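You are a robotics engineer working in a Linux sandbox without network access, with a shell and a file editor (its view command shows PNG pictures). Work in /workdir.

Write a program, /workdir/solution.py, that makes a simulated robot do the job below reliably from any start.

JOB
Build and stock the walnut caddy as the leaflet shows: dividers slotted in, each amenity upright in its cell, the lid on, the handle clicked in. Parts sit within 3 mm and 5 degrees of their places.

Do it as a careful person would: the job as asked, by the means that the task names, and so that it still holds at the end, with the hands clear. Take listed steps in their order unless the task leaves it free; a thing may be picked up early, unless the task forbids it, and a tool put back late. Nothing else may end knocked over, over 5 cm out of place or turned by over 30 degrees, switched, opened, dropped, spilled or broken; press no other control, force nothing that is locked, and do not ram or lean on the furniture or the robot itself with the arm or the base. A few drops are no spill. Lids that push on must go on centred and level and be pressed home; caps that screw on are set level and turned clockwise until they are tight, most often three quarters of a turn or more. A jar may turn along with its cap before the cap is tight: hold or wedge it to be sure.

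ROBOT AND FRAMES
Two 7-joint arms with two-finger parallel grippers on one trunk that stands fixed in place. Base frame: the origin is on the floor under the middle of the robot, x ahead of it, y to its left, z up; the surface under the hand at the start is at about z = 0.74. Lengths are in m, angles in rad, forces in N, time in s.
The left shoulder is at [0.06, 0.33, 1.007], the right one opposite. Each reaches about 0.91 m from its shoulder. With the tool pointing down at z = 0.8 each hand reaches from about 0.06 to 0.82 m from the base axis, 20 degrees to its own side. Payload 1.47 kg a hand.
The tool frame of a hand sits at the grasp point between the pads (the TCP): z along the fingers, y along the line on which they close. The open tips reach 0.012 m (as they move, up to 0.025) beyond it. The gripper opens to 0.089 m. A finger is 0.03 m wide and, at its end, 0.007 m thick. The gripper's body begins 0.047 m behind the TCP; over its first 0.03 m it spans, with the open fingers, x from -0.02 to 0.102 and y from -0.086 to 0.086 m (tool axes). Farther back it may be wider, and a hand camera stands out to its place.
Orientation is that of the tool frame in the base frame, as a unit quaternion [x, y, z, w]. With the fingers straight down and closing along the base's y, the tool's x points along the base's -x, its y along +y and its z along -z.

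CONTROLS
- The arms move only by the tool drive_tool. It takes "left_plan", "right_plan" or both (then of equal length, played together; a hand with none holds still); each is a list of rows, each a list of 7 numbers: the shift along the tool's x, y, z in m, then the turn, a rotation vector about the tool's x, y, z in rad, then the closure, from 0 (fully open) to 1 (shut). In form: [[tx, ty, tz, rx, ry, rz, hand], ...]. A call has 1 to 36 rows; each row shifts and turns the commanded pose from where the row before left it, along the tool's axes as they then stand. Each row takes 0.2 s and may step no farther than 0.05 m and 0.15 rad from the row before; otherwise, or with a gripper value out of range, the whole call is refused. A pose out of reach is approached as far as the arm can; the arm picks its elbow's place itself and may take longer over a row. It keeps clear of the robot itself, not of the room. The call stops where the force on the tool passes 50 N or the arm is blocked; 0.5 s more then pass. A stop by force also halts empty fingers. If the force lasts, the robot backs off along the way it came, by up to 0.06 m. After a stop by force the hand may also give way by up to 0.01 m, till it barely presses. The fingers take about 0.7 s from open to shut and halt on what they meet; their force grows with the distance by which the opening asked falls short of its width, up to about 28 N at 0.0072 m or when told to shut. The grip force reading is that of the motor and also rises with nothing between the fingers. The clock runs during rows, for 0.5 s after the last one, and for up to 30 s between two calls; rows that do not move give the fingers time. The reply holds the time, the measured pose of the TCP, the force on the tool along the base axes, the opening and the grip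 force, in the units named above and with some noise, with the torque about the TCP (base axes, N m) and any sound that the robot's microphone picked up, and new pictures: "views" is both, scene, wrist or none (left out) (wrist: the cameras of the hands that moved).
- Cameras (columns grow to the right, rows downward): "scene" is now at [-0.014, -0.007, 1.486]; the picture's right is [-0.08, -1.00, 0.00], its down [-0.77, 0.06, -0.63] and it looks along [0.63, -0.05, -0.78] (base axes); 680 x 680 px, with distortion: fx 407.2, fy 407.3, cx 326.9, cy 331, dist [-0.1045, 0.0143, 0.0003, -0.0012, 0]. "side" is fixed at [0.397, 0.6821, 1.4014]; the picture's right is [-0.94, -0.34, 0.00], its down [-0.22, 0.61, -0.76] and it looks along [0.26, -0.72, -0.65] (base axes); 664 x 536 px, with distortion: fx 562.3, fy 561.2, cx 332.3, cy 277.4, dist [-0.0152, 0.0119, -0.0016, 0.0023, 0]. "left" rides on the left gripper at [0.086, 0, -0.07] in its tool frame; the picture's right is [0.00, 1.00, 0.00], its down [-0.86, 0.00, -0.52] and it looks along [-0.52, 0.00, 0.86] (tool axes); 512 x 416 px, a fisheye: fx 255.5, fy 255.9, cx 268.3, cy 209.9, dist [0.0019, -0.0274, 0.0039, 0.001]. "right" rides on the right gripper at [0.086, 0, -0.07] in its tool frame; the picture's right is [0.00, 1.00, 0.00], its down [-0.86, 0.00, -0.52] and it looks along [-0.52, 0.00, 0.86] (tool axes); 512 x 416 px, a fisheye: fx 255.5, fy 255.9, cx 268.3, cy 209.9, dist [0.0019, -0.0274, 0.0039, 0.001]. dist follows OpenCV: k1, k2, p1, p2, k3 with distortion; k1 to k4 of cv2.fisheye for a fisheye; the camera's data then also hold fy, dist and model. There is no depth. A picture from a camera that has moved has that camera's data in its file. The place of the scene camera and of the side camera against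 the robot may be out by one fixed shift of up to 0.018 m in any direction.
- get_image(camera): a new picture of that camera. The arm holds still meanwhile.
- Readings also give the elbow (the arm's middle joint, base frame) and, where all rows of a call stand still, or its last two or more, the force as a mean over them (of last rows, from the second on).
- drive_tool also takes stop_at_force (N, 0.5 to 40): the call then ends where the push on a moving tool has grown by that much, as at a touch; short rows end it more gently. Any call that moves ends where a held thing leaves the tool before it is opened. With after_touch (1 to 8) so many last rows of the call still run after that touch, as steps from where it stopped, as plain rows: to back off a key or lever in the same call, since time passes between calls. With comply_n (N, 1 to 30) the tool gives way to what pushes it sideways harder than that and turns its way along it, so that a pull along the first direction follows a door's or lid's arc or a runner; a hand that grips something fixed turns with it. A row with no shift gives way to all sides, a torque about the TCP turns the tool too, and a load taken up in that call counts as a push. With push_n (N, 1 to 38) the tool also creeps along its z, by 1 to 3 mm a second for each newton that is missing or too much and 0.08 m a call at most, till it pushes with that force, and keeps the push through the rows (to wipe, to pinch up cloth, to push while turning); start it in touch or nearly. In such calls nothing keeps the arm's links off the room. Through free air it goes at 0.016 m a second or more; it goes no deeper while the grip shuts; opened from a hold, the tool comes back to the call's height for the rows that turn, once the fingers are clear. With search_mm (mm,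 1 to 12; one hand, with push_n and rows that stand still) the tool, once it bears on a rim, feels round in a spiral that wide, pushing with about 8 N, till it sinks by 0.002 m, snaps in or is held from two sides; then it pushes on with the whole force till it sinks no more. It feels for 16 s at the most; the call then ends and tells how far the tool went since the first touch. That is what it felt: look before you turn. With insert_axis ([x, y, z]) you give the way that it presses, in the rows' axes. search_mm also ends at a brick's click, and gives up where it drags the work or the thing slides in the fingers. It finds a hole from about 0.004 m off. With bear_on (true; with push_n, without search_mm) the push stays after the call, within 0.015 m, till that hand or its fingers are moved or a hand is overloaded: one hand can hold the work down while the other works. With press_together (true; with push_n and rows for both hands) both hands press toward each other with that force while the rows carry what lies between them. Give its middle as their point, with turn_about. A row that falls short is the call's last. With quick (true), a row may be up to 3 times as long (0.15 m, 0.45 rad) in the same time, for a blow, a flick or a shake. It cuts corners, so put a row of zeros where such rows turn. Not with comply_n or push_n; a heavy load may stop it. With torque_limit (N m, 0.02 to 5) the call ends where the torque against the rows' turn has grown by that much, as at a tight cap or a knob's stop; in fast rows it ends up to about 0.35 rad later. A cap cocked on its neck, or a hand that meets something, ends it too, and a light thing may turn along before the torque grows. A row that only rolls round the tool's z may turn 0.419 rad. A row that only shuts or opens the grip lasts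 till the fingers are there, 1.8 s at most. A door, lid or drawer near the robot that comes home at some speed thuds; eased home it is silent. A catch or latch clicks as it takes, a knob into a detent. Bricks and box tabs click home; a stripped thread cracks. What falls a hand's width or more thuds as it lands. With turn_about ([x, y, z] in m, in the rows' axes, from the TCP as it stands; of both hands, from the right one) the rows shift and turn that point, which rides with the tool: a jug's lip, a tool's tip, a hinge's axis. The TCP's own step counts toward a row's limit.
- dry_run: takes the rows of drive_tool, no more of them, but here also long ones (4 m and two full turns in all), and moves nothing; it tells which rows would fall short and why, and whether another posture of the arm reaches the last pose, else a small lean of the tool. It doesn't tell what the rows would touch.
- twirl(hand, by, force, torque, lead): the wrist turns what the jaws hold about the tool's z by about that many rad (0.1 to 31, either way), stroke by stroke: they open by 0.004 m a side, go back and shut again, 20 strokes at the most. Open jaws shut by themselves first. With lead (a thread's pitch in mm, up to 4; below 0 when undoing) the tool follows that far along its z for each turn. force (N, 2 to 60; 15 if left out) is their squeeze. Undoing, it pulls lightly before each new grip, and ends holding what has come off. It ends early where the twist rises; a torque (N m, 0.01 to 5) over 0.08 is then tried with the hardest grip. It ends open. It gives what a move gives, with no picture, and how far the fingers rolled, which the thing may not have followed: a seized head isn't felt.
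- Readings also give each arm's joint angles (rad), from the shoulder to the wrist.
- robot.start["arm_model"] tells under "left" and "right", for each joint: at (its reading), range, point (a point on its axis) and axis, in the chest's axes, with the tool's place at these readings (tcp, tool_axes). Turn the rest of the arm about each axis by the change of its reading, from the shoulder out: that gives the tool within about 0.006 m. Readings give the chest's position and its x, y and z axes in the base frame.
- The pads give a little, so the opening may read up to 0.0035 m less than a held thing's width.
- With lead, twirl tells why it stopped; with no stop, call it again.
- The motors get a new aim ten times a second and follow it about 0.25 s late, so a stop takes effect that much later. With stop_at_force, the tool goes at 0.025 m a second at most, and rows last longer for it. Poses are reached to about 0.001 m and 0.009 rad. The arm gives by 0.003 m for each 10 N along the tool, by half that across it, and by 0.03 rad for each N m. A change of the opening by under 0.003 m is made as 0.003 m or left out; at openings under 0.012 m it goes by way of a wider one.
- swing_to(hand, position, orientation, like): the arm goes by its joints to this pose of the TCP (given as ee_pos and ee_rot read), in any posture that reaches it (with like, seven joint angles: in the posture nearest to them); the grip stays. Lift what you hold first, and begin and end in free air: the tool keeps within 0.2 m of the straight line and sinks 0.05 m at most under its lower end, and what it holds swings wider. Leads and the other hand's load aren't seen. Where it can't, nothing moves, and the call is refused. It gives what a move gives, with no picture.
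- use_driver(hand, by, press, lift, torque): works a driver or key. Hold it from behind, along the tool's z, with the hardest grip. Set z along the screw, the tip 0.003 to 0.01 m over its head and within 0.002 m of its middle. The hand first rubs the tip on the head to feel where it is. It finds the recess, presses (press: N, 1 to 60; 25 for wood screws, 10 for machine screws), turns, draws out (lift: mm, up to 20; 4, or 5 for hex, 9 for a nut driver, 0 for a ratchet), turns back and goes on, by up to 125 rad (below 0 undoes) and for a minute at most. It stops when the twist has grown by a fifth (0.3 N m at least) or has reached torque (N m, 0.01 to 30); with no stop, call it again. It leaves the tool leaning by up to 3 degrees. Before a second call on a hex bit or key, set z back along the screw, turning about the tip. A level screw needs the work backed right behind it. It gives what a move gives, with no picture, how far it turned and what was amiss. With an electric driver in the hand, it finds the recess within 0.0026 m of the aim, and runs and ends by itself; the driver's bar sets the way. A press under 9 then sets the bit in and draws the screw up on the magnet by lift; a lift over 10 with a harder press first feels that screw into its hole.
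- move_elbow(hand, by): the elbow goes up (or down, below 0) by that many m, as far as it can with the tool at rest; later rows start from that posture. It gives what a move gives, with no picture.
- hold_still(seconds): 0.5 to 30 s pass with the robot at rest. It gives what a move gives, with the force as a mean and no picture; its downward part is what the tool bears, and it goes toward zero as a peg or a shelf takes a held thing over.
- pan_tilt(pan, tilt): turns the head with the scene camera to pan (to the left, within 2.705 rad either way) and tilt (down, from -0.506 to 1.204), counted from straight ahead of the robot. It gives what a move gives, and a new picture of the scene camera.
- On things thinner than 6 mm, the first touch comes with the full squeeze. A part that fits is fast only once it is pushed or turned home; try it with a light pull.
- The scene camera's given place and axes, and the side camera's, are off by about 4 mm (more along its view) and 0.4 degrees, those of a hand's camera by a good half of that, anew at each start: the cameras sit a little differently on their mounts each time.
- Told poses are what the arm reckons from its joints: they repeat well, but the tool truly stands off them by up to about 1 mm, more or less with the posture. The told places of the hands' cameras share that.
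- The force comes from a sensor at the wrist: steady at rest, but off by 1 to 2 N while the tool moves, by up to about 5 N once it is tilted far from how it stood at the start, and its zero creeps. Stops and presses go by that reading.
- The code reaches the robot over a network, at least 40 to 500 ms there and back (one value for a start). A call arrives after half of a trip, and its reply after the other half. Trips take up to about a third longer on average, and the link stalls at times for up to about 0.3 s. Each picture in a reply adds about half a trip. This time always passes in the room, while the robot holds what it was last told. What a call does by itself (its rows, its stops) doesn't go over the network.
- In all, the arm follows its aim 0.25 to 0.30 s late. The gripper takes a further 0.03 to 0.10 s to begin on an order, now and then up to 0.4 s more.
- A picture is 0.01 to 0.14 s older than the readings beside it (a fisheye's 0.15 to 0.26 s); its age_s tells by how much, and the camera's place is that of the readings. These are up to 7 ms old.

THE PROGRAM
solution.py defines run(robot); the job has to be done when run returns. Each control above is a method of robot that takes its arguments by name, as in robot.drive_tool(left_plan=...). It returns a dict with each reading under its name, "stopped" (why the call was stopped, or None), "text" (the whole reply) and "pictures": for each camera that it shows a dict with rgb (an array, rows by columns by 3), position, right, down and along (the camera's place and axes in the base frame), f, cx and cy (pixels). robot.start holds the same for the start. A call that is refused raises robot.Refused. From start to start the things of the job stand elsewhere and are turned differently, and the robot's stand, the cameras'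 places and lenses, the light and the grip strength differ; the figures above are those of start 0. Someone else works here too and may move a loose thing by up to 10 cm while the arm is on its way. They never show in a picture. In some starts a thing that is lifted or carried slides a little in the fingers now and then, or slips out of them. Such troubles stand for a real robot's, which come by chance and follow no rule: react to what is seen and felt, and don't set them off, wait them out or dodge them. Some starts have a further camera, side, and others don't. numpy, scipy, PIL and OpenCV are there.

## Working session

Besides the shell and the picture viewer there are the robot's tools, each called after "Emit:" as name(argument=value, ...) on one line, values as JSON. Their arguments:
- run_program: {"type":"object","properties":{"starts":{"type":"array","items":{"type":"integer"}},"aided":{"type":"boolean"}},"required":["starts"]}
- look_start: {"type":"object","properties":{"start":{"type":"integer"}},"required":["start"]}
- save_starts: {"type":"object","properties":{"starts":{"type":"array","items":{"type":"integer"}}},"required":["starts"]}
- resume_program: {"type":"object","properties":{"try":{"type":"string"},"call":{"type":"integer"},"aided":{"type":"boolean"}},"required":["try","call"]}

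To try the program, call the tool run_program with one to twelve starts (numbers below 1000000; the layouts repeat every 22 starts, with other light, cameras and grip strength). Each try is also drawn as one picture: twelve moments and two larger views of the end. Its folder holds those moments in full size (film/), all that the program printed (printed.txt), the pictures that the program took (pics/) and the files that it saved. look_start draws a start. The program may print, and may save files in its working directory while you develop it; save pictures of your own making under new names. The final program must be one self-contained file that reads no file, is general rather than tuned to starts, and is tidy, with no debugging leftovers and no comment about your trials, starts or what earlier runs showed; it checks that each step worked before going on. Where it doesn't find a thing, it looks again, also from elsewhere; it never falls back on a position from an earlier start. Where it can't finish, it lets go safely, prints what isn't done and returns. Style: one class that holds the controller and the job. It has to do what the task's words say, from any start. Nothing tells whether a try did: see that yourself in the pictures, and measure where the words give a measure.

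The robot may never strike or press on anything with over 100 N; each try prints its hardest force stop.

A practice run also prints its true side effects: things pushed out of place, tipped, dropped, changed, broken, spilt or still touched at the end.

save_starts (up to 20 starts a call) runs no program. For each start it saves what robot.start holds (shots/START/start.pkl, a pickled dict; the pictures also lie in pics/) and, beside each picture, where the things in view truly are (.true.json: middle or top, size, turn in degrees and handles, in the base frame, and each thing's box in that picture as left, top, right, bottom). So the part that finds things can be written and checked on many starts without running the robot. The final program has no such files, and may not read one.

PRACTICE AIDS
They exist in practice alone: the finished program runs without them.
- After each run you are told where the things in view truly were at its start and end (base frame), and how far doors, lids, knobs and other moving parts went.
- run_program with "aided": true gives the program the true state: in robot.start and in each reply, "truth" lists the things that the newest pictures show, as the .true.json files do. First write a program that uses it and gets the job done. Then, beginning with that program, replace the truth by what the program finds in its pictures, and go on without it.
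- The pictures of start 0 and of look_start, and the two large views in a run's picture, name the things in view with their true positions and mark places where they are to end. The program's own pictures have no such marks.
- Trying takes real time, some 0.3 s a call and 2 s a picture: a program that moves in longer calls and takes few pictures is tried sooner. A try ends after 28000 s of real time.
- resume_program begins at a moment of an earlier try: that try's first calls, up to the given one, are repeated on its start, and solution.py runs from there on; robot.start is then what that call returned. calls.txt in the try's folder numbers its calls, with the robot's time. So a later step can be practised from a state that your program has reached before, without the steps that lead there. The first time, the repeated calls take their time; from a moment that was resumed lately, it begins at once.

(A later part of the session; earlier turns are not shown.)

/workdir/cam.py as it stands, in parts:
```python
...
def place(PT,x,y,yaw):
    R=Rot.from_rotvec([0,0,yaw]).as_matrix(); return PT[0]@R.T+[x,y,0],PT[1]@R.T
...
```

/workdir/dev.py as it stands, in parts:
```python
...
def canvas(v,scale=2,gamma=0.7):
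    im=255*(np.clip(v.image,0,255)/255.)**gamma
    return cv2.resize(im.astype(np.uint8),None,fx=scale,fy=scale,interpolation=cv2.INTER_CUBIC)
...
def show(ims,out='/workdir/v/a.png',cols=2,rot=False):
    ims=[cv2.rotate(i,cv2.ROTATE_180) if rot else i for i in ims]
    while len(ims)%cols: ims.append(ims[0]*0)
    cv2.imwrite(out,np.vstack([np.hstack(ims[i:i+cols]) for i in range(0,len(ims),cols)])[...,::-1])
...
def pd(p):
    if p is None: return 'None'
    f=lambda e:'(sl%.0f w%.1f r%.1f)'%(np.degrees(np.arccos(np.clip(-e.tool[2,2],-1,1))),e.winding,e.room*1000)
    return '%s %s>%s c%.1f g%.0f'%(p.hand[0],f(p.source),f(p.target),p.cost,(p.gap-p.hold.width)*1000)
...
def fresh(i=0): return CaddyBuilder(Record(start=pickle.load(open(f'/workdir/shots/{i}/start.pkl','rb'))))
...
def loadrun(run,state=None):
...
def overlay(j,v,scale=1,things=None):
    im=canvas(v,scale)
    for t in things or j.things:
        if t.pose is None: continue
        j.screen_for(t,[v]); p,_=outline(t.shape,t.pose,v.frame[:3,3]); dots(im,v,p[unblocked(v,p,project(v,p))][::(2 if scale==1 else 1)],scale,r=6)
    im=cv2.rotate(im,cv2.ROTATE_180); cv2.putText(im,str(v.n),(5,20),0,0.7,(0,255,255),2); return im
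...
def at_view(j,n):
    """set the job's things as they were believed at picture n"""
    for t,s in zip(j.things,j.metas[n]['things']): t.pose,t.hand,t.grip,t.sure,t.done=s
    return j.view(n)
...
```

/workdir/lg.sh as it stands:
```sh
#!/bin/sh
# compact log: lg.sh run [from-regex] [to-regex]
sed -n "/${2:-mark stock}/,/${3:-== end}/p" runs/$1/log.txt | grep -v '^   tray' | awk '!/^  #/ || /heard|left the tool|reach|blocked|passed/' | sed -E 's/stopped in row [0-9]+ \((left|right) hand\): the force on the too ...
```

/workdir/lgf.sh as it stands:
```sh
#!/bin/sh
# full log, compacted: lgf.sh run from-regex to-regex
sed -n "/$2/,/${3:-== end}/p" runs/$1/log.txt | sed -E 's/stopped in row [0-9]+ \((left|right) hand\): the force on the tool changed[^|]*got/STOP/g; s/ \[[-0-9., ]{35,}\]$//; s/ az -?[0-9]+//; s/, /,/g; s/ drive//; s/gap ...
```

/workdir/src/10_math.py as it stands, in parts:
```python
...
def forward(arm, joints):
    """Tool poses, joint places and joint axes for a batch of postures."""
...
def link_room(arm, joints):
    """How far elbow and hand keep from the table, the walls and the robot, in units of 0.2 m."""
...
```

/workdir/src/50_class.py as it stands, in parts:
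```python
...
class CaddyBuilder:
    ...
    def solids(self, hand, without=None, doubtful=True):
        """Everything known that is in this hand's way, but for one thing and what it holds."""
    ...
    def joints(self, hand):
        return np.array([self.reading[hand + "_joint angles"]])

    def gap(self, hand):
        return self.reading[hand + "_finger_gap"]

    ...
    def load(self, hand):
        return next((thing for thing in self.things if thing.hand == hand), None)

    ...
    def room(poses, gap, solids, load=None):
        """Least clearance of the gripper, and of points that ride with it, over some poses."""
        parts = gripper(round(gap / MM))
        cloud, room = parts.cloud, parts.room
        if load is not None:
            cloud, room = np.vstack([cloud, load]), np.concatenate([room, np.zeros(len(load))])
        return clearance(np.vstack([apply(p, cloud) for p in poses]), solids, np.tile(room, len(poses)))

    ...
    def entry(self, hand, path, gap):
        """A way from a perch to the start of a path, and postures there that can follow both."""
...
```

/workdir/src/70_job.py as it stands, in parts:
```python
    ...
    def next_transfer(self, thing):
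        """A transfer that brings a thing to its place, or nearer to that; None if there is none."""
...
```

```bash
cd /workdir; N=22 ./lgf.sh 019_start30 'mark stock' | cut -c1-200; echo; W=130 ./lg.sh 019_start36 'misfit mouth' | head -8; echo; W=130 ./lg.sh 019_start23 'misfit mouth' | grep -v -E 'grip|misfit' | head -48
```

```text
== mark stock call 54 t101 cpu 32
   misfit long divider 149.4 0.1
 plan long divider True r (sl0 w2.0 r12.9)>(sl0 w2.2 r12.7) c0.3 g22
  #55 t137 r [0.6802,-0.015,0.8508] e[0.4 -0.4 1.3|2 -1 -1] F [0.0,0.4,0.2] T [-0.06,0.0,0.0] 0.0259 0.0
   track long divider [0.6804 -0.0145 0.7520] tilt 0.2 yaw 90.0 1.11 moved [ 0.6  0.  -0. ]
  #57 t140 r [0.6804,-0.0149,0.8204] e[0.1 -0.3 0.9|0 2 -1] F [0.0,0.5,-0.1] T [-0.06,0.0,-0.01] 0.0259 0.0
  #58 t142 r [0.6805,-0.0143,0.7909] e[0.2 0.3 1.4|2 0 -1] F [0.2,0.6,0.2] T [-0.08,0.03,0.0] 0.0259 0.1
  #59 t144 r [0.6805,-0.0144,0.791] e[0.2 0.2 1.5|2 0 -1] F [0.2,0.5,0.2] T [-0.06,0.03,0.0] 0.004 26.3
   grip 0.004 26.3 [0.2 0.5 0.2]
  #60 t146 r [0.6802,-0.0146,0.8449] e[-0.1 -0.0 -4.6|0 2 -1] F [0.3,0.5,0.0] T [-0.07,0.04,-0.01] 0.0 22.3 stopped in row 6 (right hand): the held th
  #61 t149 r [0.6802,-0.0153,0.9051] e[0.0 -0.7 0.2|1 -1 -0] F [0.0,0.1,0.3] T [-0.01,0.01,-0.01] 0.0 22.4
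  #62 t153 r [0.6597,-0.0163,0.8876] e[-0.1 -0.1 0.2|-3 1 -2] F [-0.2,0.5,0.5] T [-0.07,0.0,-0.03] 0.0889 0.0
  #64 t157 r [0.6695,0.0023,0.8872] e[-0.2 -0.5 -0.2|3 -1 -3] F [0.3,0.7,0.6] T [-0.08,0.05,-0.02] 0.0889 0.1
   find long divider 2 [0.6715 -0.0143 0.7424] tilt 7.9 yaw 90.0 0.85
   misfit long divider 144.2 7.9
 plan long divider True r (sl4 w2.0 r2.6)>(sl0 w2.2 r12.7) c1.9 g7
  #66 t162 r [0.6736,-0.0139,0.8399] e[-0.5 0.4 0.0|-0 0 0] F [0.0,0.3,0.1] T [-0.03,0.0,0.0] 0.0104 0.0
   track long divider [0.6722 -0.0146 0.7424] tilt 7.9 yaw 90.1 0.61 moved [ 0.7 -0.3 -0. ]
  #68 t165 r [0.6749,-0.0143,0.81] e[0.2 0.3 0.1|-0 0 -1] F [0.0,0.4,0.1] T [-0.05,0.0,0.01] 0.0104 0.0
  #69 t168 r [0.6741,-0.0143,0.7905] e[-0.6 0.3 10.6|-0 3 0] F [-0.9,0.3,1.1] T [-0.03,0.06,0.0] 0.0108 0.8 STOP
  #70 t170 r [0.6742,-0.0146,0.84] e[0.1 -0.3 0.1|-0 0 0] F [0.1,0.5,0.2] T [-0.07,0.01,0.0] 0.0104 0.0
  #71 t174 r [0.6538,-0.0162,0.8874] e[-0.1 -0.1 -0.0|1 -5 -2] F [0.1,0.6,0.0] T [-0.09,0.01,-0.03] 0.0889 0.0

   misfit mouth rinse 520.3 92.0
 plan mouth rinse True r (sl57 w1.3 r3.3)>(sl35 w0.6 r5.9) c3.8 g7
   misfit mouth rinse 520.3 92.0
 plan mouth rinse True r (sl57 w1.3 r3.3)>(sl35 w0.6 r5.9) c3.8 g7
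   misfit mouth rinse 520.3 92.0
 plan mouth rinse True r (sl57 w1.3 r3.3)>(sl35 w0.6 r5.9) c3.8 g7
   misfit mouth rinse 520.3 92.0
 plan mouth rinse True r (sl57 w1.3 r3.3)>(sl35 w0.6 r5.9) c3.8 g7

 plan mouth rinse False r (sl20 w3.1 r3.7)>(sl20 w2.2 r3.9) c1.5 g22
   track mouth rinse [0.7922 -0.3977 0.7565] tilt 89.9 yaw -179.9 1.04 moved [-0.4 -0.3 -0. ]
   load right 1 shift [-1.1  0.5  0.8] turn [-0.1 -1.3  0.2] [1.07 1.06]
   in [0. 0. 0.] [-0.9 -1.2  0.1]
   track mouth rinse [0.3495 -0.0470 0.7567] tilt 89.8 yaw 86.8 1.08 moved [0.4 0.2 0.2]
 plan mouth rinse True l (sl55 w1.9 r3.7)>(sl35 w2.0 r5.6) c2.9 g7
   track mouth rinse [0.3504 -0.0468 0.7569] tilt 89.6 yaw 86.5 0.95 moved [0.9 0.2 0.2]
   load left 1 shift [-0.4 -0.2  1.4] turn [-0.3  0.9  0.2] [1.03 1.03]
   in [0. 0. 0.] [ 1.4 -0.9  1.2]
   track mouth rinse [0.6107 0.0329 0.7619] tilt 0.3 yaw 75.0 0.95 moved [-0.2  0.4 -0. ]
== mark mouth rinse call 210 t490 cpu 44
 plan hair balm True r (sl0 w0.7 r30.0)>(sl0 w0.8 r12.5) c0.1 g22
   track hair balm [0.7121 -0.2062 0.7518] tilt 0.1 yaw 0.0 1.06 moved [-0.6 -0.2 -0. ]
   load right 1 shift [ 1.1 -0.9 -1.3] turn [ 0.7  0.6 -0. ] [0.98 1.  ]
   in [0. 0. 0.] [2.5 1.2 0. ]
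   track hair balm [0.6111 -0.0189 0.7617] tilt 0.4 yaw -14.8 1.07 moved [-0.9 -0.8  0. ]
== mark hair balm call 226 t523 cpu 45
 plan bath foam True r (sl36 w4.3 r3.1)>(sl55 w2.6 r1.6) c3.4 g7
   track bath foam [0.6902 -0.4346 0.7573] tilt 88.5 yaw 86.7 1.01 moved [0.2 0.8 0.2]
   load right 1 shift [-2.4  0.1  2.3] turn [-0.  -0.6 -0. ] [1.03 0.86]
   load left 2 shift [ 0.2  1.  -0.3] turn [-0.   0.2 -0.1] [1.03 1.03]
   in [0. 0. 0.] [ 1.6 -0.1  0.7]
   track bath foam [0.6107 -0.0710 0.7617] tilt 0.3 yaw -135.0 0.99 moved [-0.7  0.2  0. ]
== mark bath foam call 246 t575 cpu 46
 NO PLAN hand cream
   find hand cream 2 [0.7883 -0.3137 0.7576] tilt 88.3 yaw 178.7 0.95
 NO PLAN hand cream
   find hand cream 2 [0.7880 -0.3137 0.7582] tilt 87.8 yaw 179.2 0.96
 NO PLAN hand cream
   find hand cream 2 [0.7881 -0.3138 0.7578] tilt 88.2 yaw 178.4 0.96
 NO PLAN hand cream
   find hand cream 2 [0.7884 -0.3138 0.7578] tilt 88.3 yaw 178.3 0.97
 NO PLAN hand cream
   find hand cream 2 [0.7882 -0.3136 0.7579] tilt 88.1 yaw 178.1 0.95
 NO PLAN hand cream
   find hand cream 2 [0.7880 -0.3133 0.7580] tilt 87.9 yaw 178.3 0.98
 NO PLAN hand cream
   find hand cream 2 [0.7883 -0.3140 0.7578] tilt 87.8 yaw 178.3 0.97
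 NO PLAN hand cream
   find hand cream 2 [0.7883 -0.3139 0.7576] tilt 87.9 yaw 178.3 0.96
 NO PLAN hand cream
   find hand cream 2 [0.7886 -0.3138 0.7578] tilt 87.8 yaw 178.2 0.96
 NO PLAN hand cream
   find hand cream 2 [0.7883 -0.3137 0.7580] tilt 87.9 yaw 178.3 0.97
 NO PLAN hand cream
   find hand cream 2 [0.7881 -0.3137 0.7582] tilt 87.8 yaw 178.5 0.96
 NO PLAN hand cream
GAVE UP the hand cream won't go to its place
```

```bash
cd /workdir && W=130 ./lg.sh 019_start39 'mark sewing' 'mark shoe' | grep -v -E 'grip' | head -30; N=44 W=140 ./lgf.sh 019_start39 'plan lid' | grep -v -E 'tray'; grep -h -E 'tipping|slot' runs/019_*/log.txt | tr -s ' ' | tr '\n' ';' | sed 's/tipping/t/g; s/slot/S/g' | cut -c1-2500
```

```text
== mark sewing kit call 269 t567 cpu 47
   misfit shoe sponge 461.5 90.2
 plan shoe sponge False r (sl21 w3.5 r5.6)>(sl20 w2.3 r5.2) c1.6 g22
   track shoe sponge [0.7908 -0.2865 0.7579] tilt 89.5 yaw 3.1 0.73 moved [0.7 0.2 0.1]
   load right 1 shift [-0.8  0.1  0.7] turn [-0.1  0.  -0.1] [0.81 0.76]
   in [0. 0. 0.] [0.4 0.6 0.8]
   track shoe sponge [0.3201 -0.0327 0.7573] tilt 89.8 yaw -24.7 0.84 moved [-0.3 -0.3 -0.1]
   misfit shoe sponge 253.6 89.8
 plan shoe sponge False l (sl45 w2.0 r4.9)>(sl45 w1.9 r19.1) c2.9 g22
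   track shoe sponge [0.3199 -0.0328 0.7575] tilt 90.0 yaw 7.8 0.61 moved [-0.2 -0.1  0.1]
   load left 1 shift [-0.4  0.1  0.9] turn [-0.1 -0.5  0. ] [0.95 0.93]
   in [0. 0. 0.] [ 0.3 -0.3  1. ]
   track shoe sponge [0.3207 -0.0003 0.7394] tilt 0.4 yaw 29.3 1.07 moved [ 0.5  0.1 -0. ]
   misfit shoe sponge 251.8 29.3
 plan shoe sponge True r (sl0 w2.0 r30.0)>(sl0 w2.3 r1.7) c0.2 g22
   track shoe sponge [0.3204 -0.0007 0.7394] tilt 0.3 yaw 30.0 1.04 moved [-0.4 -0.4 -0. ]
   load right 1 shift [ 0.8 -0.1 -0.7] turn [ 0.4 -0.5 -0.1] [0.51 0.41]
   in [0. 0. 0.] [ 3.1 -0.3 -0.3]
   track shoe sponge [0.5604 0.0822 0.7615] tilt 0.5 yaw -89.8 0.76 moved [-0.6  0.8 -0. ]
   misfit shoe sponge 2.2 0.5
== mark shoe sponge call 315 t667 cpu 50
 plan lid True r (sl39 w1.4 r12.2)>(sl20 w1.5 r7.0) c1.4 g22
  #419 t873 r [0.4766,0.0147,1.0295] e[1.3 -0.6 -0.5|-1 -1 -4] F [-0.3,0.0,0.0] T [0.01,-0.09,0.05] 0.0883 0.1
  #420 t875 swing r [0.333,0.1361,1.0299]  F [-0.2,0.4,-0.1] T [-0.03,-0.13,-0.04] 0.0883 0.0
  #421 t878 r [0.4187,0.283,0.8401] e[0.2 -0.3 -0.3|1 -1 1] F [-0.1,0.0,0.2] T [0.02,-0.1,0.0] 0.0363 0.1
   track lid [0.4496 0.2820 0.7512] tilt 58.8 yaw 9.5 0.99 moved [-0.8  2.8 -0.1]
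  #423 t881 r [0.4179,0.2789,0.8105] e[0.2 -0.5 -0.1|-1 -2 -1] F [-0.4,0.3,0.0] T [-0.01,-0.15,-0.03] 0.0363 0.1
  #424 t884 r [0.4178,0.2788,0.7802] e[0.1 -0.6 -0.4|-1 -2 -1] F [-0.2,0.2,0.0] T [0.0,-0.13,-0.01] 0.0363 0.1
  #425 t885 r [0.4179,0.2789,0.7814] e[0.2 -0.5 0.8|-1 -2 -1] F [-0.5,0.3,0.1] T [-0.02,-0.16,-0.03] 0.0149 27.9
   grip 0.0149 27.9 [-0.5  0.3  0.1]
  #426 t888 r [0.4178,0.2792,0.877] e[0.1 -0.2 0.4|-1 -2 -1] F [-0.2,0.6,0.0] T [-0.05,-0.12,-0.06] 0.0149 27.8
  #427 t892 r [0.5102,-0.0311,0.8774] e[0.3 -0.5 0.8|-1 -4 1] F [-0.1,0.1,0.2] T [-0.02,-0.07,0.02] 0.0149 27.8
   load right 1 shift [-1.5  0.2  4.5] turn [-0.  -9.4 -0. ] [0.64 0.79]
  #429 t895 swing l [0.3929,0.0188,1.0298]  F [-1.9,-1.2,0.6] T [0.18,-0.15,0.13] 0.0887 0.1
  #430 t897 l [0.3922,0.0191,0.9634] e[-0.1 0.7 -0.6|4 -3 2] F [-1.6,-1.3,0.6] T [0.18,-0.11,0.13] 0.0887 0.0
  #432 t899 l [0.3923,0.0193,1.0299] e[-0.0 0.9 -0.1|-1 1 -0] F [-1.9,-1.4,0.3] T [0.19,-0.18,0.14] 0.0887 0.1
  #433 t905 swing l [0.4552,0.0867,1.0303]  F [-0.9,-1.0,-0.1] T [0.12,-0.12,0.08] 0.0887 0.1
  #434 t907 l [0.4552,0.0861,0.9638] e[0.4 -0.4 -0.2|3 1 2] F [-0.9,-1.2,0.1] T [0.15,-0.11,0.09] 0.0887 0.0
   load left 2 shift [-0.7 -1.1  0.7] turn [-0.1  0.1 -0. ] [0.9  0.91]
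  #436 t909 r [0.5108,-0.0296,0.8544] e[0.0 -0.2 0.1|4 3 1] F [-0.2,-0.1,0.3] T [0.0,-0.09,0.0] 0.0149 28.0
  #437 t912 r [0.5109,-0.028,0.8417] e[0.1 1.4 2.4|4 3 1] F [-0.3,0.2,1.0] T [-0.04,-0.09,0.0] 0.0149 27.6 STOP
   in [0. 0. 0.] [ 0.   1.6 -0.6]
  #438 t914 r [0.5114,-0.0268,0.8415] e[0.5 1.2 -0.2|1 -3 1] F [-2.3,-1.0,9.5] T [-0.02,0.0,0.01] 0.0149 28.3
  #439 t916 r [0.5119,-0.0264,0.8407] e[1.0 1.6 -1.0|7 -5 3] F [-3.5,-2.0,19.5] T [0.1,0.16,0.03] 0.0149 28.0
  #440 t919 r [0.5132,-0.0255,0.8393] e[2.3 2.5 -2.4|8 -7 3] F [-5.2,-3.0,30.2] T [-0.05,0.22,0.03] 0.0149 28.4
  #441 t921 r [0.5142,-0.0249,0.8393] e[3.3 3.1 -2.4|10 -11 2] F [-5.0,-3.5,38.1] T [-0.1,0.27,0.03] 0.0149 28.0
  #442 t922 r [0.5143,-0.0252,0.8397] e[3.4 2.8 -14.0|1 -10 1] F [-1.1,0.1,3.3] T [-0.05,-0.03,-0.01] 0.0149 28.0 STOP
  #443 t923 r [0.5148,-0.0256,0.8398] e[4.0 4.1 0.1|1 9 1] F [-0.8,-0.5,1.5] T [-0.04,-0.13,-0.03] 0.0149 27.7 STOP
  #444 t925 r [0.5147,-0.0256,0.8398] e[-0.1 0.0 0.0|0 0 0] F [-0.6,0.0,0.7] T [-0.03,-0.11,-0.02] 0.0205 0.9
  #445 t926 r [0.5145,-0.0253,0.8995] e[-0.3 0.3 -0.3|0 0 0] F [-0.1,0.1,0.4] T [-0.02,-0.07,0.0] 0.0205 0.1
   track lid [0.5120 -0.0185 0.7984] tilt 0.6 yaw -59.7 0.75 moved [ 2.5 -0.3  0. ]
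   misfit lid 6.9 0.6
 plan lid True l (sl1 w0.7 r6.7)>(sl0 w0.7 r7.0) c0.1 g22
  #447 t929 r [0.5084,-0.029,1.03] e[-0.5 0.6 0.0|0 0 0] F [-0.2,0.0,0.2] T [-0.01,-0.08,0.0] 0.0205 0.0
  #448 t932 swing r [0.4,-0.4198,1.0299]  F [0.1,0.0,0.3] T [0.0,-0.04,0.02] 0.0205 0.1
  #449 t934 l [0.4551,0.0862,1.0297] e[0.3 -0.3 -0.3|3 1 2] F [-0.8,-1.2,0.3] T [0.17,-0.08,0.08] 0.0887 0.0
  #450 t940 swing l [0.4876,-0.0,1.0307]  F [0.7,0.2,0.5] T [-0.01,0.1,-0.02] 0.0887 0.1
  #451 t942 l [0.512,-0.0191,0.8975] e[0.1 -0.3 0.1|-1 -2 -0] F [0.4,-0.2,0.5] T [0.03,0.07,-0.02] 0.0369 0.1
   track lid [0.5115 -0.0196 0.7984] tilt 0.6 yaw -59.7 0.92 moved [-0.5 -1.2  0. ]
  #453 t945 l [0.5115,-0.0196,0.8675] e[0.2 0.4 0.1|-1 -2 -0] F [0.6,0.0,0.7] T [0.02,0.1,-0.03] 0.0369 0.1
  #454 t947 l [0.5115,-0.0198,0.8373] e[0.2 0.2 -0.1|-1 -2 -0] F [0.5,-0.1,0.7] T [0.03,0.09,-0.02] 0.0369 0.1
 S 0 1 [ 0.3 1.1 33.1]; t 0 0.04; S 0 -1 [-0.1 1.2 0.5]; t 0 -0.01; S 0 1 [-0.8 -0.5 0.2]; S 0 1 [ 2.5 -0.7 28.7]; t 0 0.03; S 0 -1 [-0.3 -0.6 0.1]; t 0 -0.04; S 0 1 [-0.3 -0.9 0.1]; t 0 0.05; S 0 1 [-0.9 -0.3 0.8]; t 0 -0.0; S 0 1 [ 0.4 -1.3 -0.4]; t 0 -0.01; S 0 1 [ 0.4 0.2 -0.2]; t 0 -0.01; S 0 1 [ 0.9 0.1 -0.5]; t 0 0.04; S 0 1 [ 0. -0. -0.3]; t 0 0.05; S 0 1 [-0.1 -0.2 -0.2]; t 0 0.03; S 0 1 [ 0.4 -0.8 -0.8]; t 0 0.02; S 0 1 [ 0.4 0.5 -0.4]; t 0 0.05; S 0 1 [-0.6 0.3 0.3]; t 0 -0.04; S 0 1 [-0.3 -0.4 0.1]; t 0 0.04; S 0 1 [ 0.6 -0.3 -0. ]; t 0 -0.05; S 0 1 [-0. -1.1 0.8]; t 0 0.08; S 0 1 [ 0.5 0.5 -0.4]; t 0 0.03; S 0 1 [-0.2 -0.1 0.8]; t 0 -0.06; S 0 1 [-0.1 0. 0.1]; t 0 -0.06; S 0 1 [ 0.1 -0.1 0. ];
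```

```bash
cd /workdir && cat > t.py <<'EOF'
from dev import *
j=loadrun('019_start30'); ims=[]
for n in (63,65):
    v=at_view(j,n); ims.append(cv2.rotate(canvas(v,1.25),cv2.ROTATE_180))
print([t for t in j.metas[65]['truth'] if 'long' in t['name']] if isinstance(j.metas[65]['truth'],list) else j.metas[65]['truth'].keys())
print([t['name'] for t in j.metas[65]['truth']])
j=loadrun('019_start23'); ns=[n for n in j.metas if n>247][:2]
for n in ns:
    v=at_view(j,n); ims.append(overlay(j,v,1.25,[j.amenities[3]]))
show(ims)
EOF
python t.py
```

```text
[{'name': 'long divider', 'centre': [0.665, -0.015, 0.763], 'size': [0.209, 0.004, 0.03], 'yaw': -90.0, 'tilt': 129, 'foot_top_z': [0.752, 0.774]}, {'name': 'long divider', 'centre': [0.718, -0.015, 0.767], 'size': [0.209, 0.004, 0.03], 'yaw': -90.0, 'tilt': 0, 'foot_top_z': [0.752, 0.782]}]
['long divider', 'long divider', 'short divider', 'short divider', 'short divider', 'mouth rinse', 'hair balm', 'bath foam', 'hand cream', 'sewing kit carton', 'shoe sponge carton', 'cotton buds carton', 'shaving foam carton', 'face scrub pot', 'body butter pot', 'foot soak pot']
```

View /workdir/v/a.png

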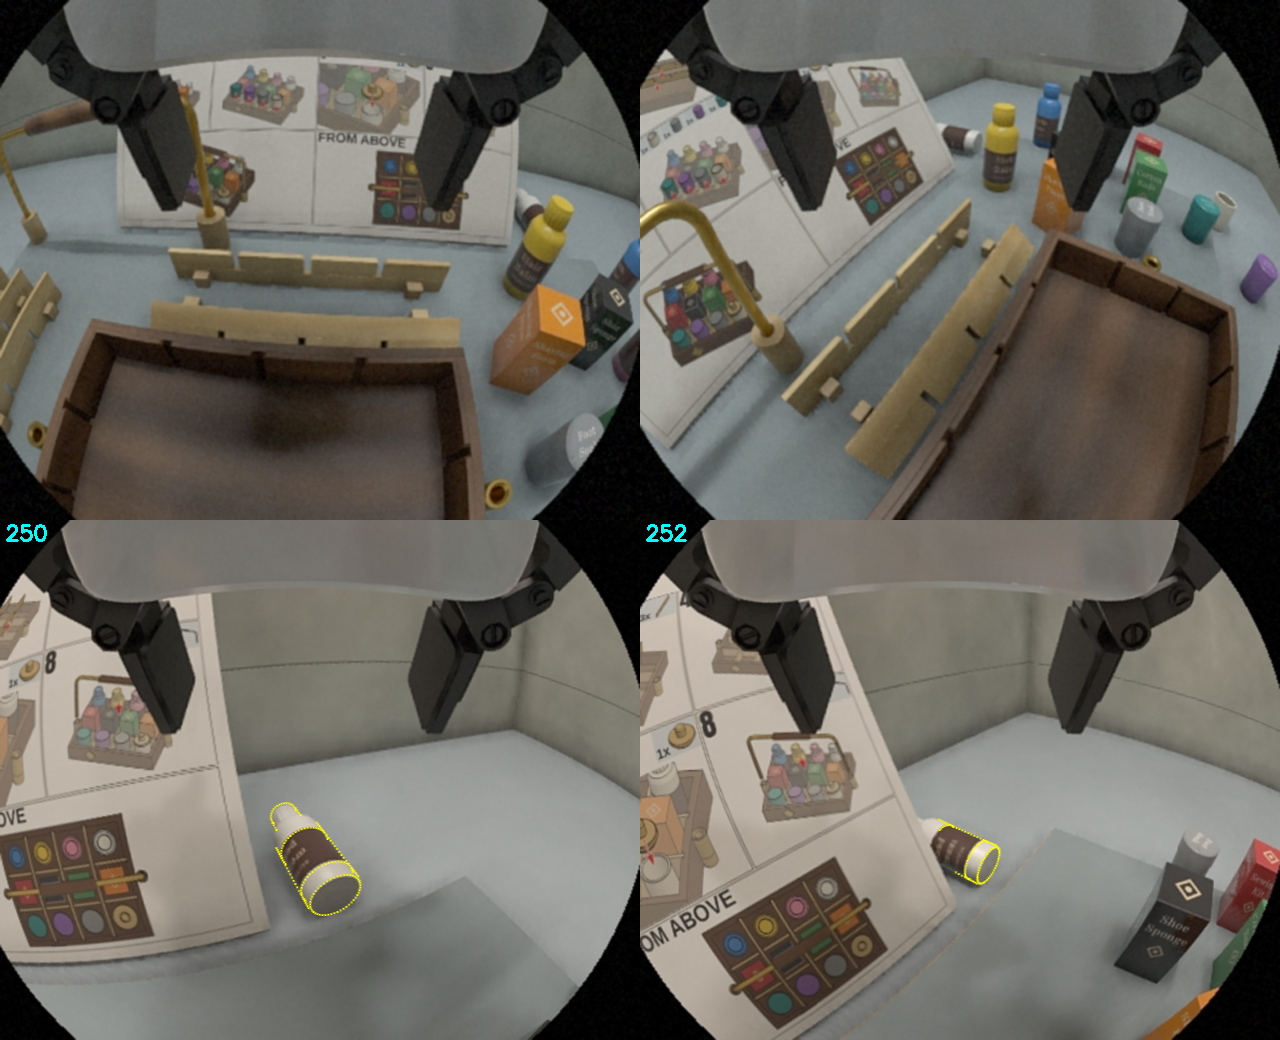

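```bash
cd /workdir && cat > fin.py <<'EOF'
"""true end state of aided runs against the plan"""
from dev import *
for run in sys.argv[1:]:
    M=pickle.load(open(f'runs/{run}/metas.pkl','rb')); T={}; D=[]
    for n,m in M['metas'].items():
        for t in m['truth'] or []: T[t['name']]=t
        d=[t['centre'] for t in m['truth'] or [] if 'divider' in t['name']]
        if len(d)==5: D=d
    j=fresh(); c=np.mean(D,0); s=''
    for t in j.amenities[:11]:
        k=next(v for n,v in T.items() if n.startswith(t.name)); e=(np.array(k['centre'])-c-t.place[:3,3])[:2]*1000
        s+=' %s %.1f%s'%(t.name[:4],np.hypot(*e),' TILT %d'%k['tilt'] if k['tilt'] else '')
    print(run,s)
EOF
python fin.py 019_start35 019_start39; W=120 ./lg.sh 019_start35 'mark cream jar' 'mark face' | grep -v -E 'grip|misfit'; N=14 W=120 ./lg.sh 019_start35 'mark foot' | grep -v -E 'grip|misfit' | head -50 | grep -v -E 'track (mouth|hair|bath|hand c|sew|cott|shav)'
cat > t.py <<'EOF'
from dev import *
j=loadrun('019_start36'); t=j.amenities[0]; t.sure=True; t.tries=1
p=j.next_transfer(t); print(pd(p)); print(j.parked, j.aim['right'][:3,3], j.joints('right'))
e=j.entry(p.hand,p.path,p.gap); print(e.postures, e.way[0][:3,3])
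arm=j.arms['right']
for q in e.postures:
    J=np.linspace(j.joints('right')[0],q,25); print(link_room(arm,J).round(2), j.room(forward(arm,J)[0],j.gap('right'),j.solids('right')))
EOF
python t.py; tail -5 runs/019_start36/log.txt | cut -c1-200; grep -c REFUSED runs/019_start36/log.txt;  grep REFUSED runs/019_*/log.txt | head -3 | cut -c1-300
```

```text
019_start35  mout 1.4 hair 1.0 bath 1.4 hand 1.4 sewi 1.0 shoe 1.4 cott 0.0 shav 1.0 face 2.2 TILT 180 body 1.4 foot 0.0
019_start39  mout 1.3 hair 1.0 bath 0.8 hand 1.0 sewi 0.2 shoe 2.2 cott 0.2 shav 0.8 face 1.3 body 2.2 TILT 180 foot 1.0
== mark cream jar call 307 t684 cpu 51
 plan face scrub False l (sl56 w2.4 r6.0)>(sl35 w2.4 r17.3) c3.0 g22
   track face scrub [0.5531 -0.3738 0.7600] tilt 87.6 yaw -85.1 1.01 moved [-0.3 -0.2  0.5]
  #313 t699 drive l [0.5489, -0.3286, 0.8298]  F [0.0, -3.0, -0.6] T [0.2, 0.0, 0.01] gap 0.0 23.1 stopped in row 6 (lef
   find face scrub 2 [0.5507 -0.3659 0.7599] tilt 87.0 yaw -85.1 DOWN 1.05
 plan face scrub False l (sl58 w2.4 r5.3)>(sl35 w2.4 r17.3) c3.1 g22
   track face scrub [0.5484 -0.3661 0.7601] tilt 86.6 yaw -90.2 DOWN 1.01 moved [-2.2 -0.2  0.2]
   load left 1 shift [ 1.5  0.2 -2.1] turn [ 0.2 -1.2 -0.1] [1.04 1.06]
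   in [0. 0. 0.] [ 1.2 -1.   0.6]
   track face scrub [0.3500 -0.0030 0.7398] tilt 0.4 yaw 75.1 0.93 moved [-1.2 -1.9 -0. ]
 plan face scrub True r (sl0 w0.8 r30.0)>(sl0 w0.8 r5.8) c0.1 g22
   track face scrub [0.3492 -0.0012 0.7398] tilt 0.4 yaw 75.1 1.0 moved [-0.8  1.7 -0. ]
   load right 1 shift [-0.2  0.1  0.5] turn [ 0.1 -2.   0. ] [0.9  0.87]
   in [0. 0. 0.] [ 0.6 -0.2 -0.9]
   track face scrub [0.5053 0.1316 0.7629] tilt 0.3 yaw 0.1 0.92 moved [-0.6 -1.  -0. ]
== mark face scrub call 351 t782 cpu 54
== mark foot soak call 395 t874 cpu 58
   track shoe sponge [0.5582 0.0817 0.7618] tilt 0.1 yaw -90.0 0.87 moved [-0.5 -0.1  0.1]
   track face scrub [0.5057 0.1319 0.7615] tilt 0.3 yaw 0.1 0.99 moved [ 0.3  0.2 -1.2]
   track body butter [0.5066 0.0807 0.7614] tilt 0.2 yaw -44.9 1.09 moved [-0.1  0.7 -0.2]
   track foot soak [0.5054 0.0289 0.7615] tilt 0.3 yaw -45.0 1.04 moved [ 0.4 -0.5 -0.8]
   track cream jar [0.5047 -0.0238 0.7617] tilt 0.3 yaw -0.2 1.12 moved [-0.2 -0.4  0.6]
 plan lid True l (sl0 w0.7 r13.8)>(sl0 w0.7 r7.0) c0.1 g22
   track lid [0.3874 0.1924 0.7396] tilt 0.0 yaw 0.0 1.09 moved [0.1 0.4 0. ]
   load left 1 shift [-1.6  0.4  1.8] turn [ 0.   0.3 -0. ] [0.62 0.66]
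   in [0. 0. 0.] [ 0.2 -0.1 -0.3]
   track lid [0.5066 -0.0225 0.7987] tilt 1.3 yaw -0.2 0.84 moved [-0.   1.4  0. ]
== mark lid call 428 t948 cpu 61
   track shoe sponge [0.5585 0.0817 0.7619] tilt 0.2 yaw -90.1 0.84 moved [0.1 0.  0.2]
   track face scrub [0.5080 0.1328 0.7592] tilt 0.4 yaw 0.1 1.09 moved [ 2.2  1.  -2.2]
   track body butter [0.5068 0.0808 0.7613] tilt 0.2 yaw -44.9 1.14 moved [ 0.   0.1 -0.1]
   track foot soak [0.5056 0.0289 0.7614] tilt 0.3 yaw -45.0 1.02 moved [ 0.  0. -0.]
   track lid [0.5062 -0.0226 0.7990] tilt 1.3 yaw -0.3 1.05 moved [-0.5 -0.6  1.1]
 plan face scrub True l (sl0 w1.2 r1.1)>(sl0 w1.2 r3.0) c0.1 g7
   track face scrub [0.5077 0.1327 0.7592] tilt 0.4 yaw 0.1 0.94 moved [-0.2 -0.2 -0. ]
   load left 1 shift [ 1.6  0.4 -2.4] turn [0.  0.9 0. ] [0.87 0.87]
   in [0. 0. 0.] [-0.4  0.5 -3. ]
   track face scrub [0.5031 0.1314 0.7618] tilt 0.2 yaw 45.0 0.95 moved [-2.2 -1.6 -0. ]
 plan face scrub True r (sl0 w1.6 r4.9)>(sl0 w1.6 r2.9) c0.1 g7
   track face scrub [0.5027 0.1334 0.7618] tilt 0.2 yaw 45.0 0.9 moved [-0.4  1.9 -0. ]
   load right 1 shift [ 0.5  0.1 -0.5] turn [-0.1 -1.9 -0. ] [0.92 0.93]
   in [0. 0. 0.] [ 0.2 -0.2 -0.6]
   track face scrub [0.5056 0.1321 0.7625] tilt 0.2 yaw -45.0 0.86 moved [-0.5 -0.7  0. ]
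== mark face scrub call 468 t1031 cpu 65
   track shoe sponge [0.5581 0.0817 0.7621] tilt 0.2 yaw -90.1 0.85 moved [ 0.1 -0.  -0.1]
r (sl57 w1.3 r3.3)>(sl35 w0.6 r5.9) c3.8 g7
{'left'} [0.4154 0.0768 1.03  ] [[ 1.049 -0.162 -0.162  2.293 -0.656  0.417 -2.258]]
[[-0.1634  0.3597 -0.2     1.6297  0.9809  1.6229 -2.1072]
 [-0.4903  0.3572  0.2     1.6418  0.8734  1.5366 -2.0544]
 [-0.8117  0.405   0.6     1.656   0.7481  1.4486 -1.9862]
 [ 0.15    0.4128 -0.6     1.6173  1.0987  1.7276 -2.1574]
 [-1.1033  0.5364  1.      1.676   0.556   1.3415 -1.8704]] [ 0.5994 -0.3031  1.03  ]
[0.63 0.67 0.7  0.74 0.77 0.81 0.84 0.88 0.91 0.95 0.98 1.01 1.05 1.08 1.11 1.15 1.18 1.21 1.18 1.16 1.13 1.09 1.06 1.02 0.98] 0.01410905766447996
[0.63 0.67 0.7  0.74 0.77 0.81 0.84 0.87 0.91 0.94 0.98 1.01 1.05 1.08 1.11 1.14 1.18 1.15 1.12 1.08 1.04 0.99 0.95 0.9  0.84] 0.014109057664542119
[0.63 0.67 0.7  0.74 0.78 0.81 0.85 0.89 0.92 0.96 0.99 1.03 1.06 1.1  1.13 1.16 1.13 1.09 1.04 0.99 0.93 0.88 0.82 0.75 0.69] 0.014109057664683672
[0.63 0.67 0.71 0.75 0.78 0.82 0.86 0.89 0.93 0.97 1.   1.04 1.07 1.1  1.14 1.17 1.2  1.23 1.26 1.24 1.22 1.2  1.18 1.15 1.12] 0.014109057664474423
[0.63 0.67 0.71 0.75 0.79 0.83 0.88 0.92 0.95 0.99 1.03 1.07 1.1  1.13 1.16 1.11 1.05 0.99 0.92 0.85 0.77 0.7  0.62 0.55 0.47] 0.014109057664897515
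 plan mouth rinse True r (sl57 w1.3 r3.3)>(sl35 w0.6 r5.9) c3.8 g7
   misfit mouth rinse 520.3 92.0
 plan mouth rinse True r (sl57 w1.3 r3.3)>(sl35 w0.6 r5.9) c3.8 g7
GAVE UP the mouth rinse won't go to its place
== end 175 458.5 45.193224351
0
```

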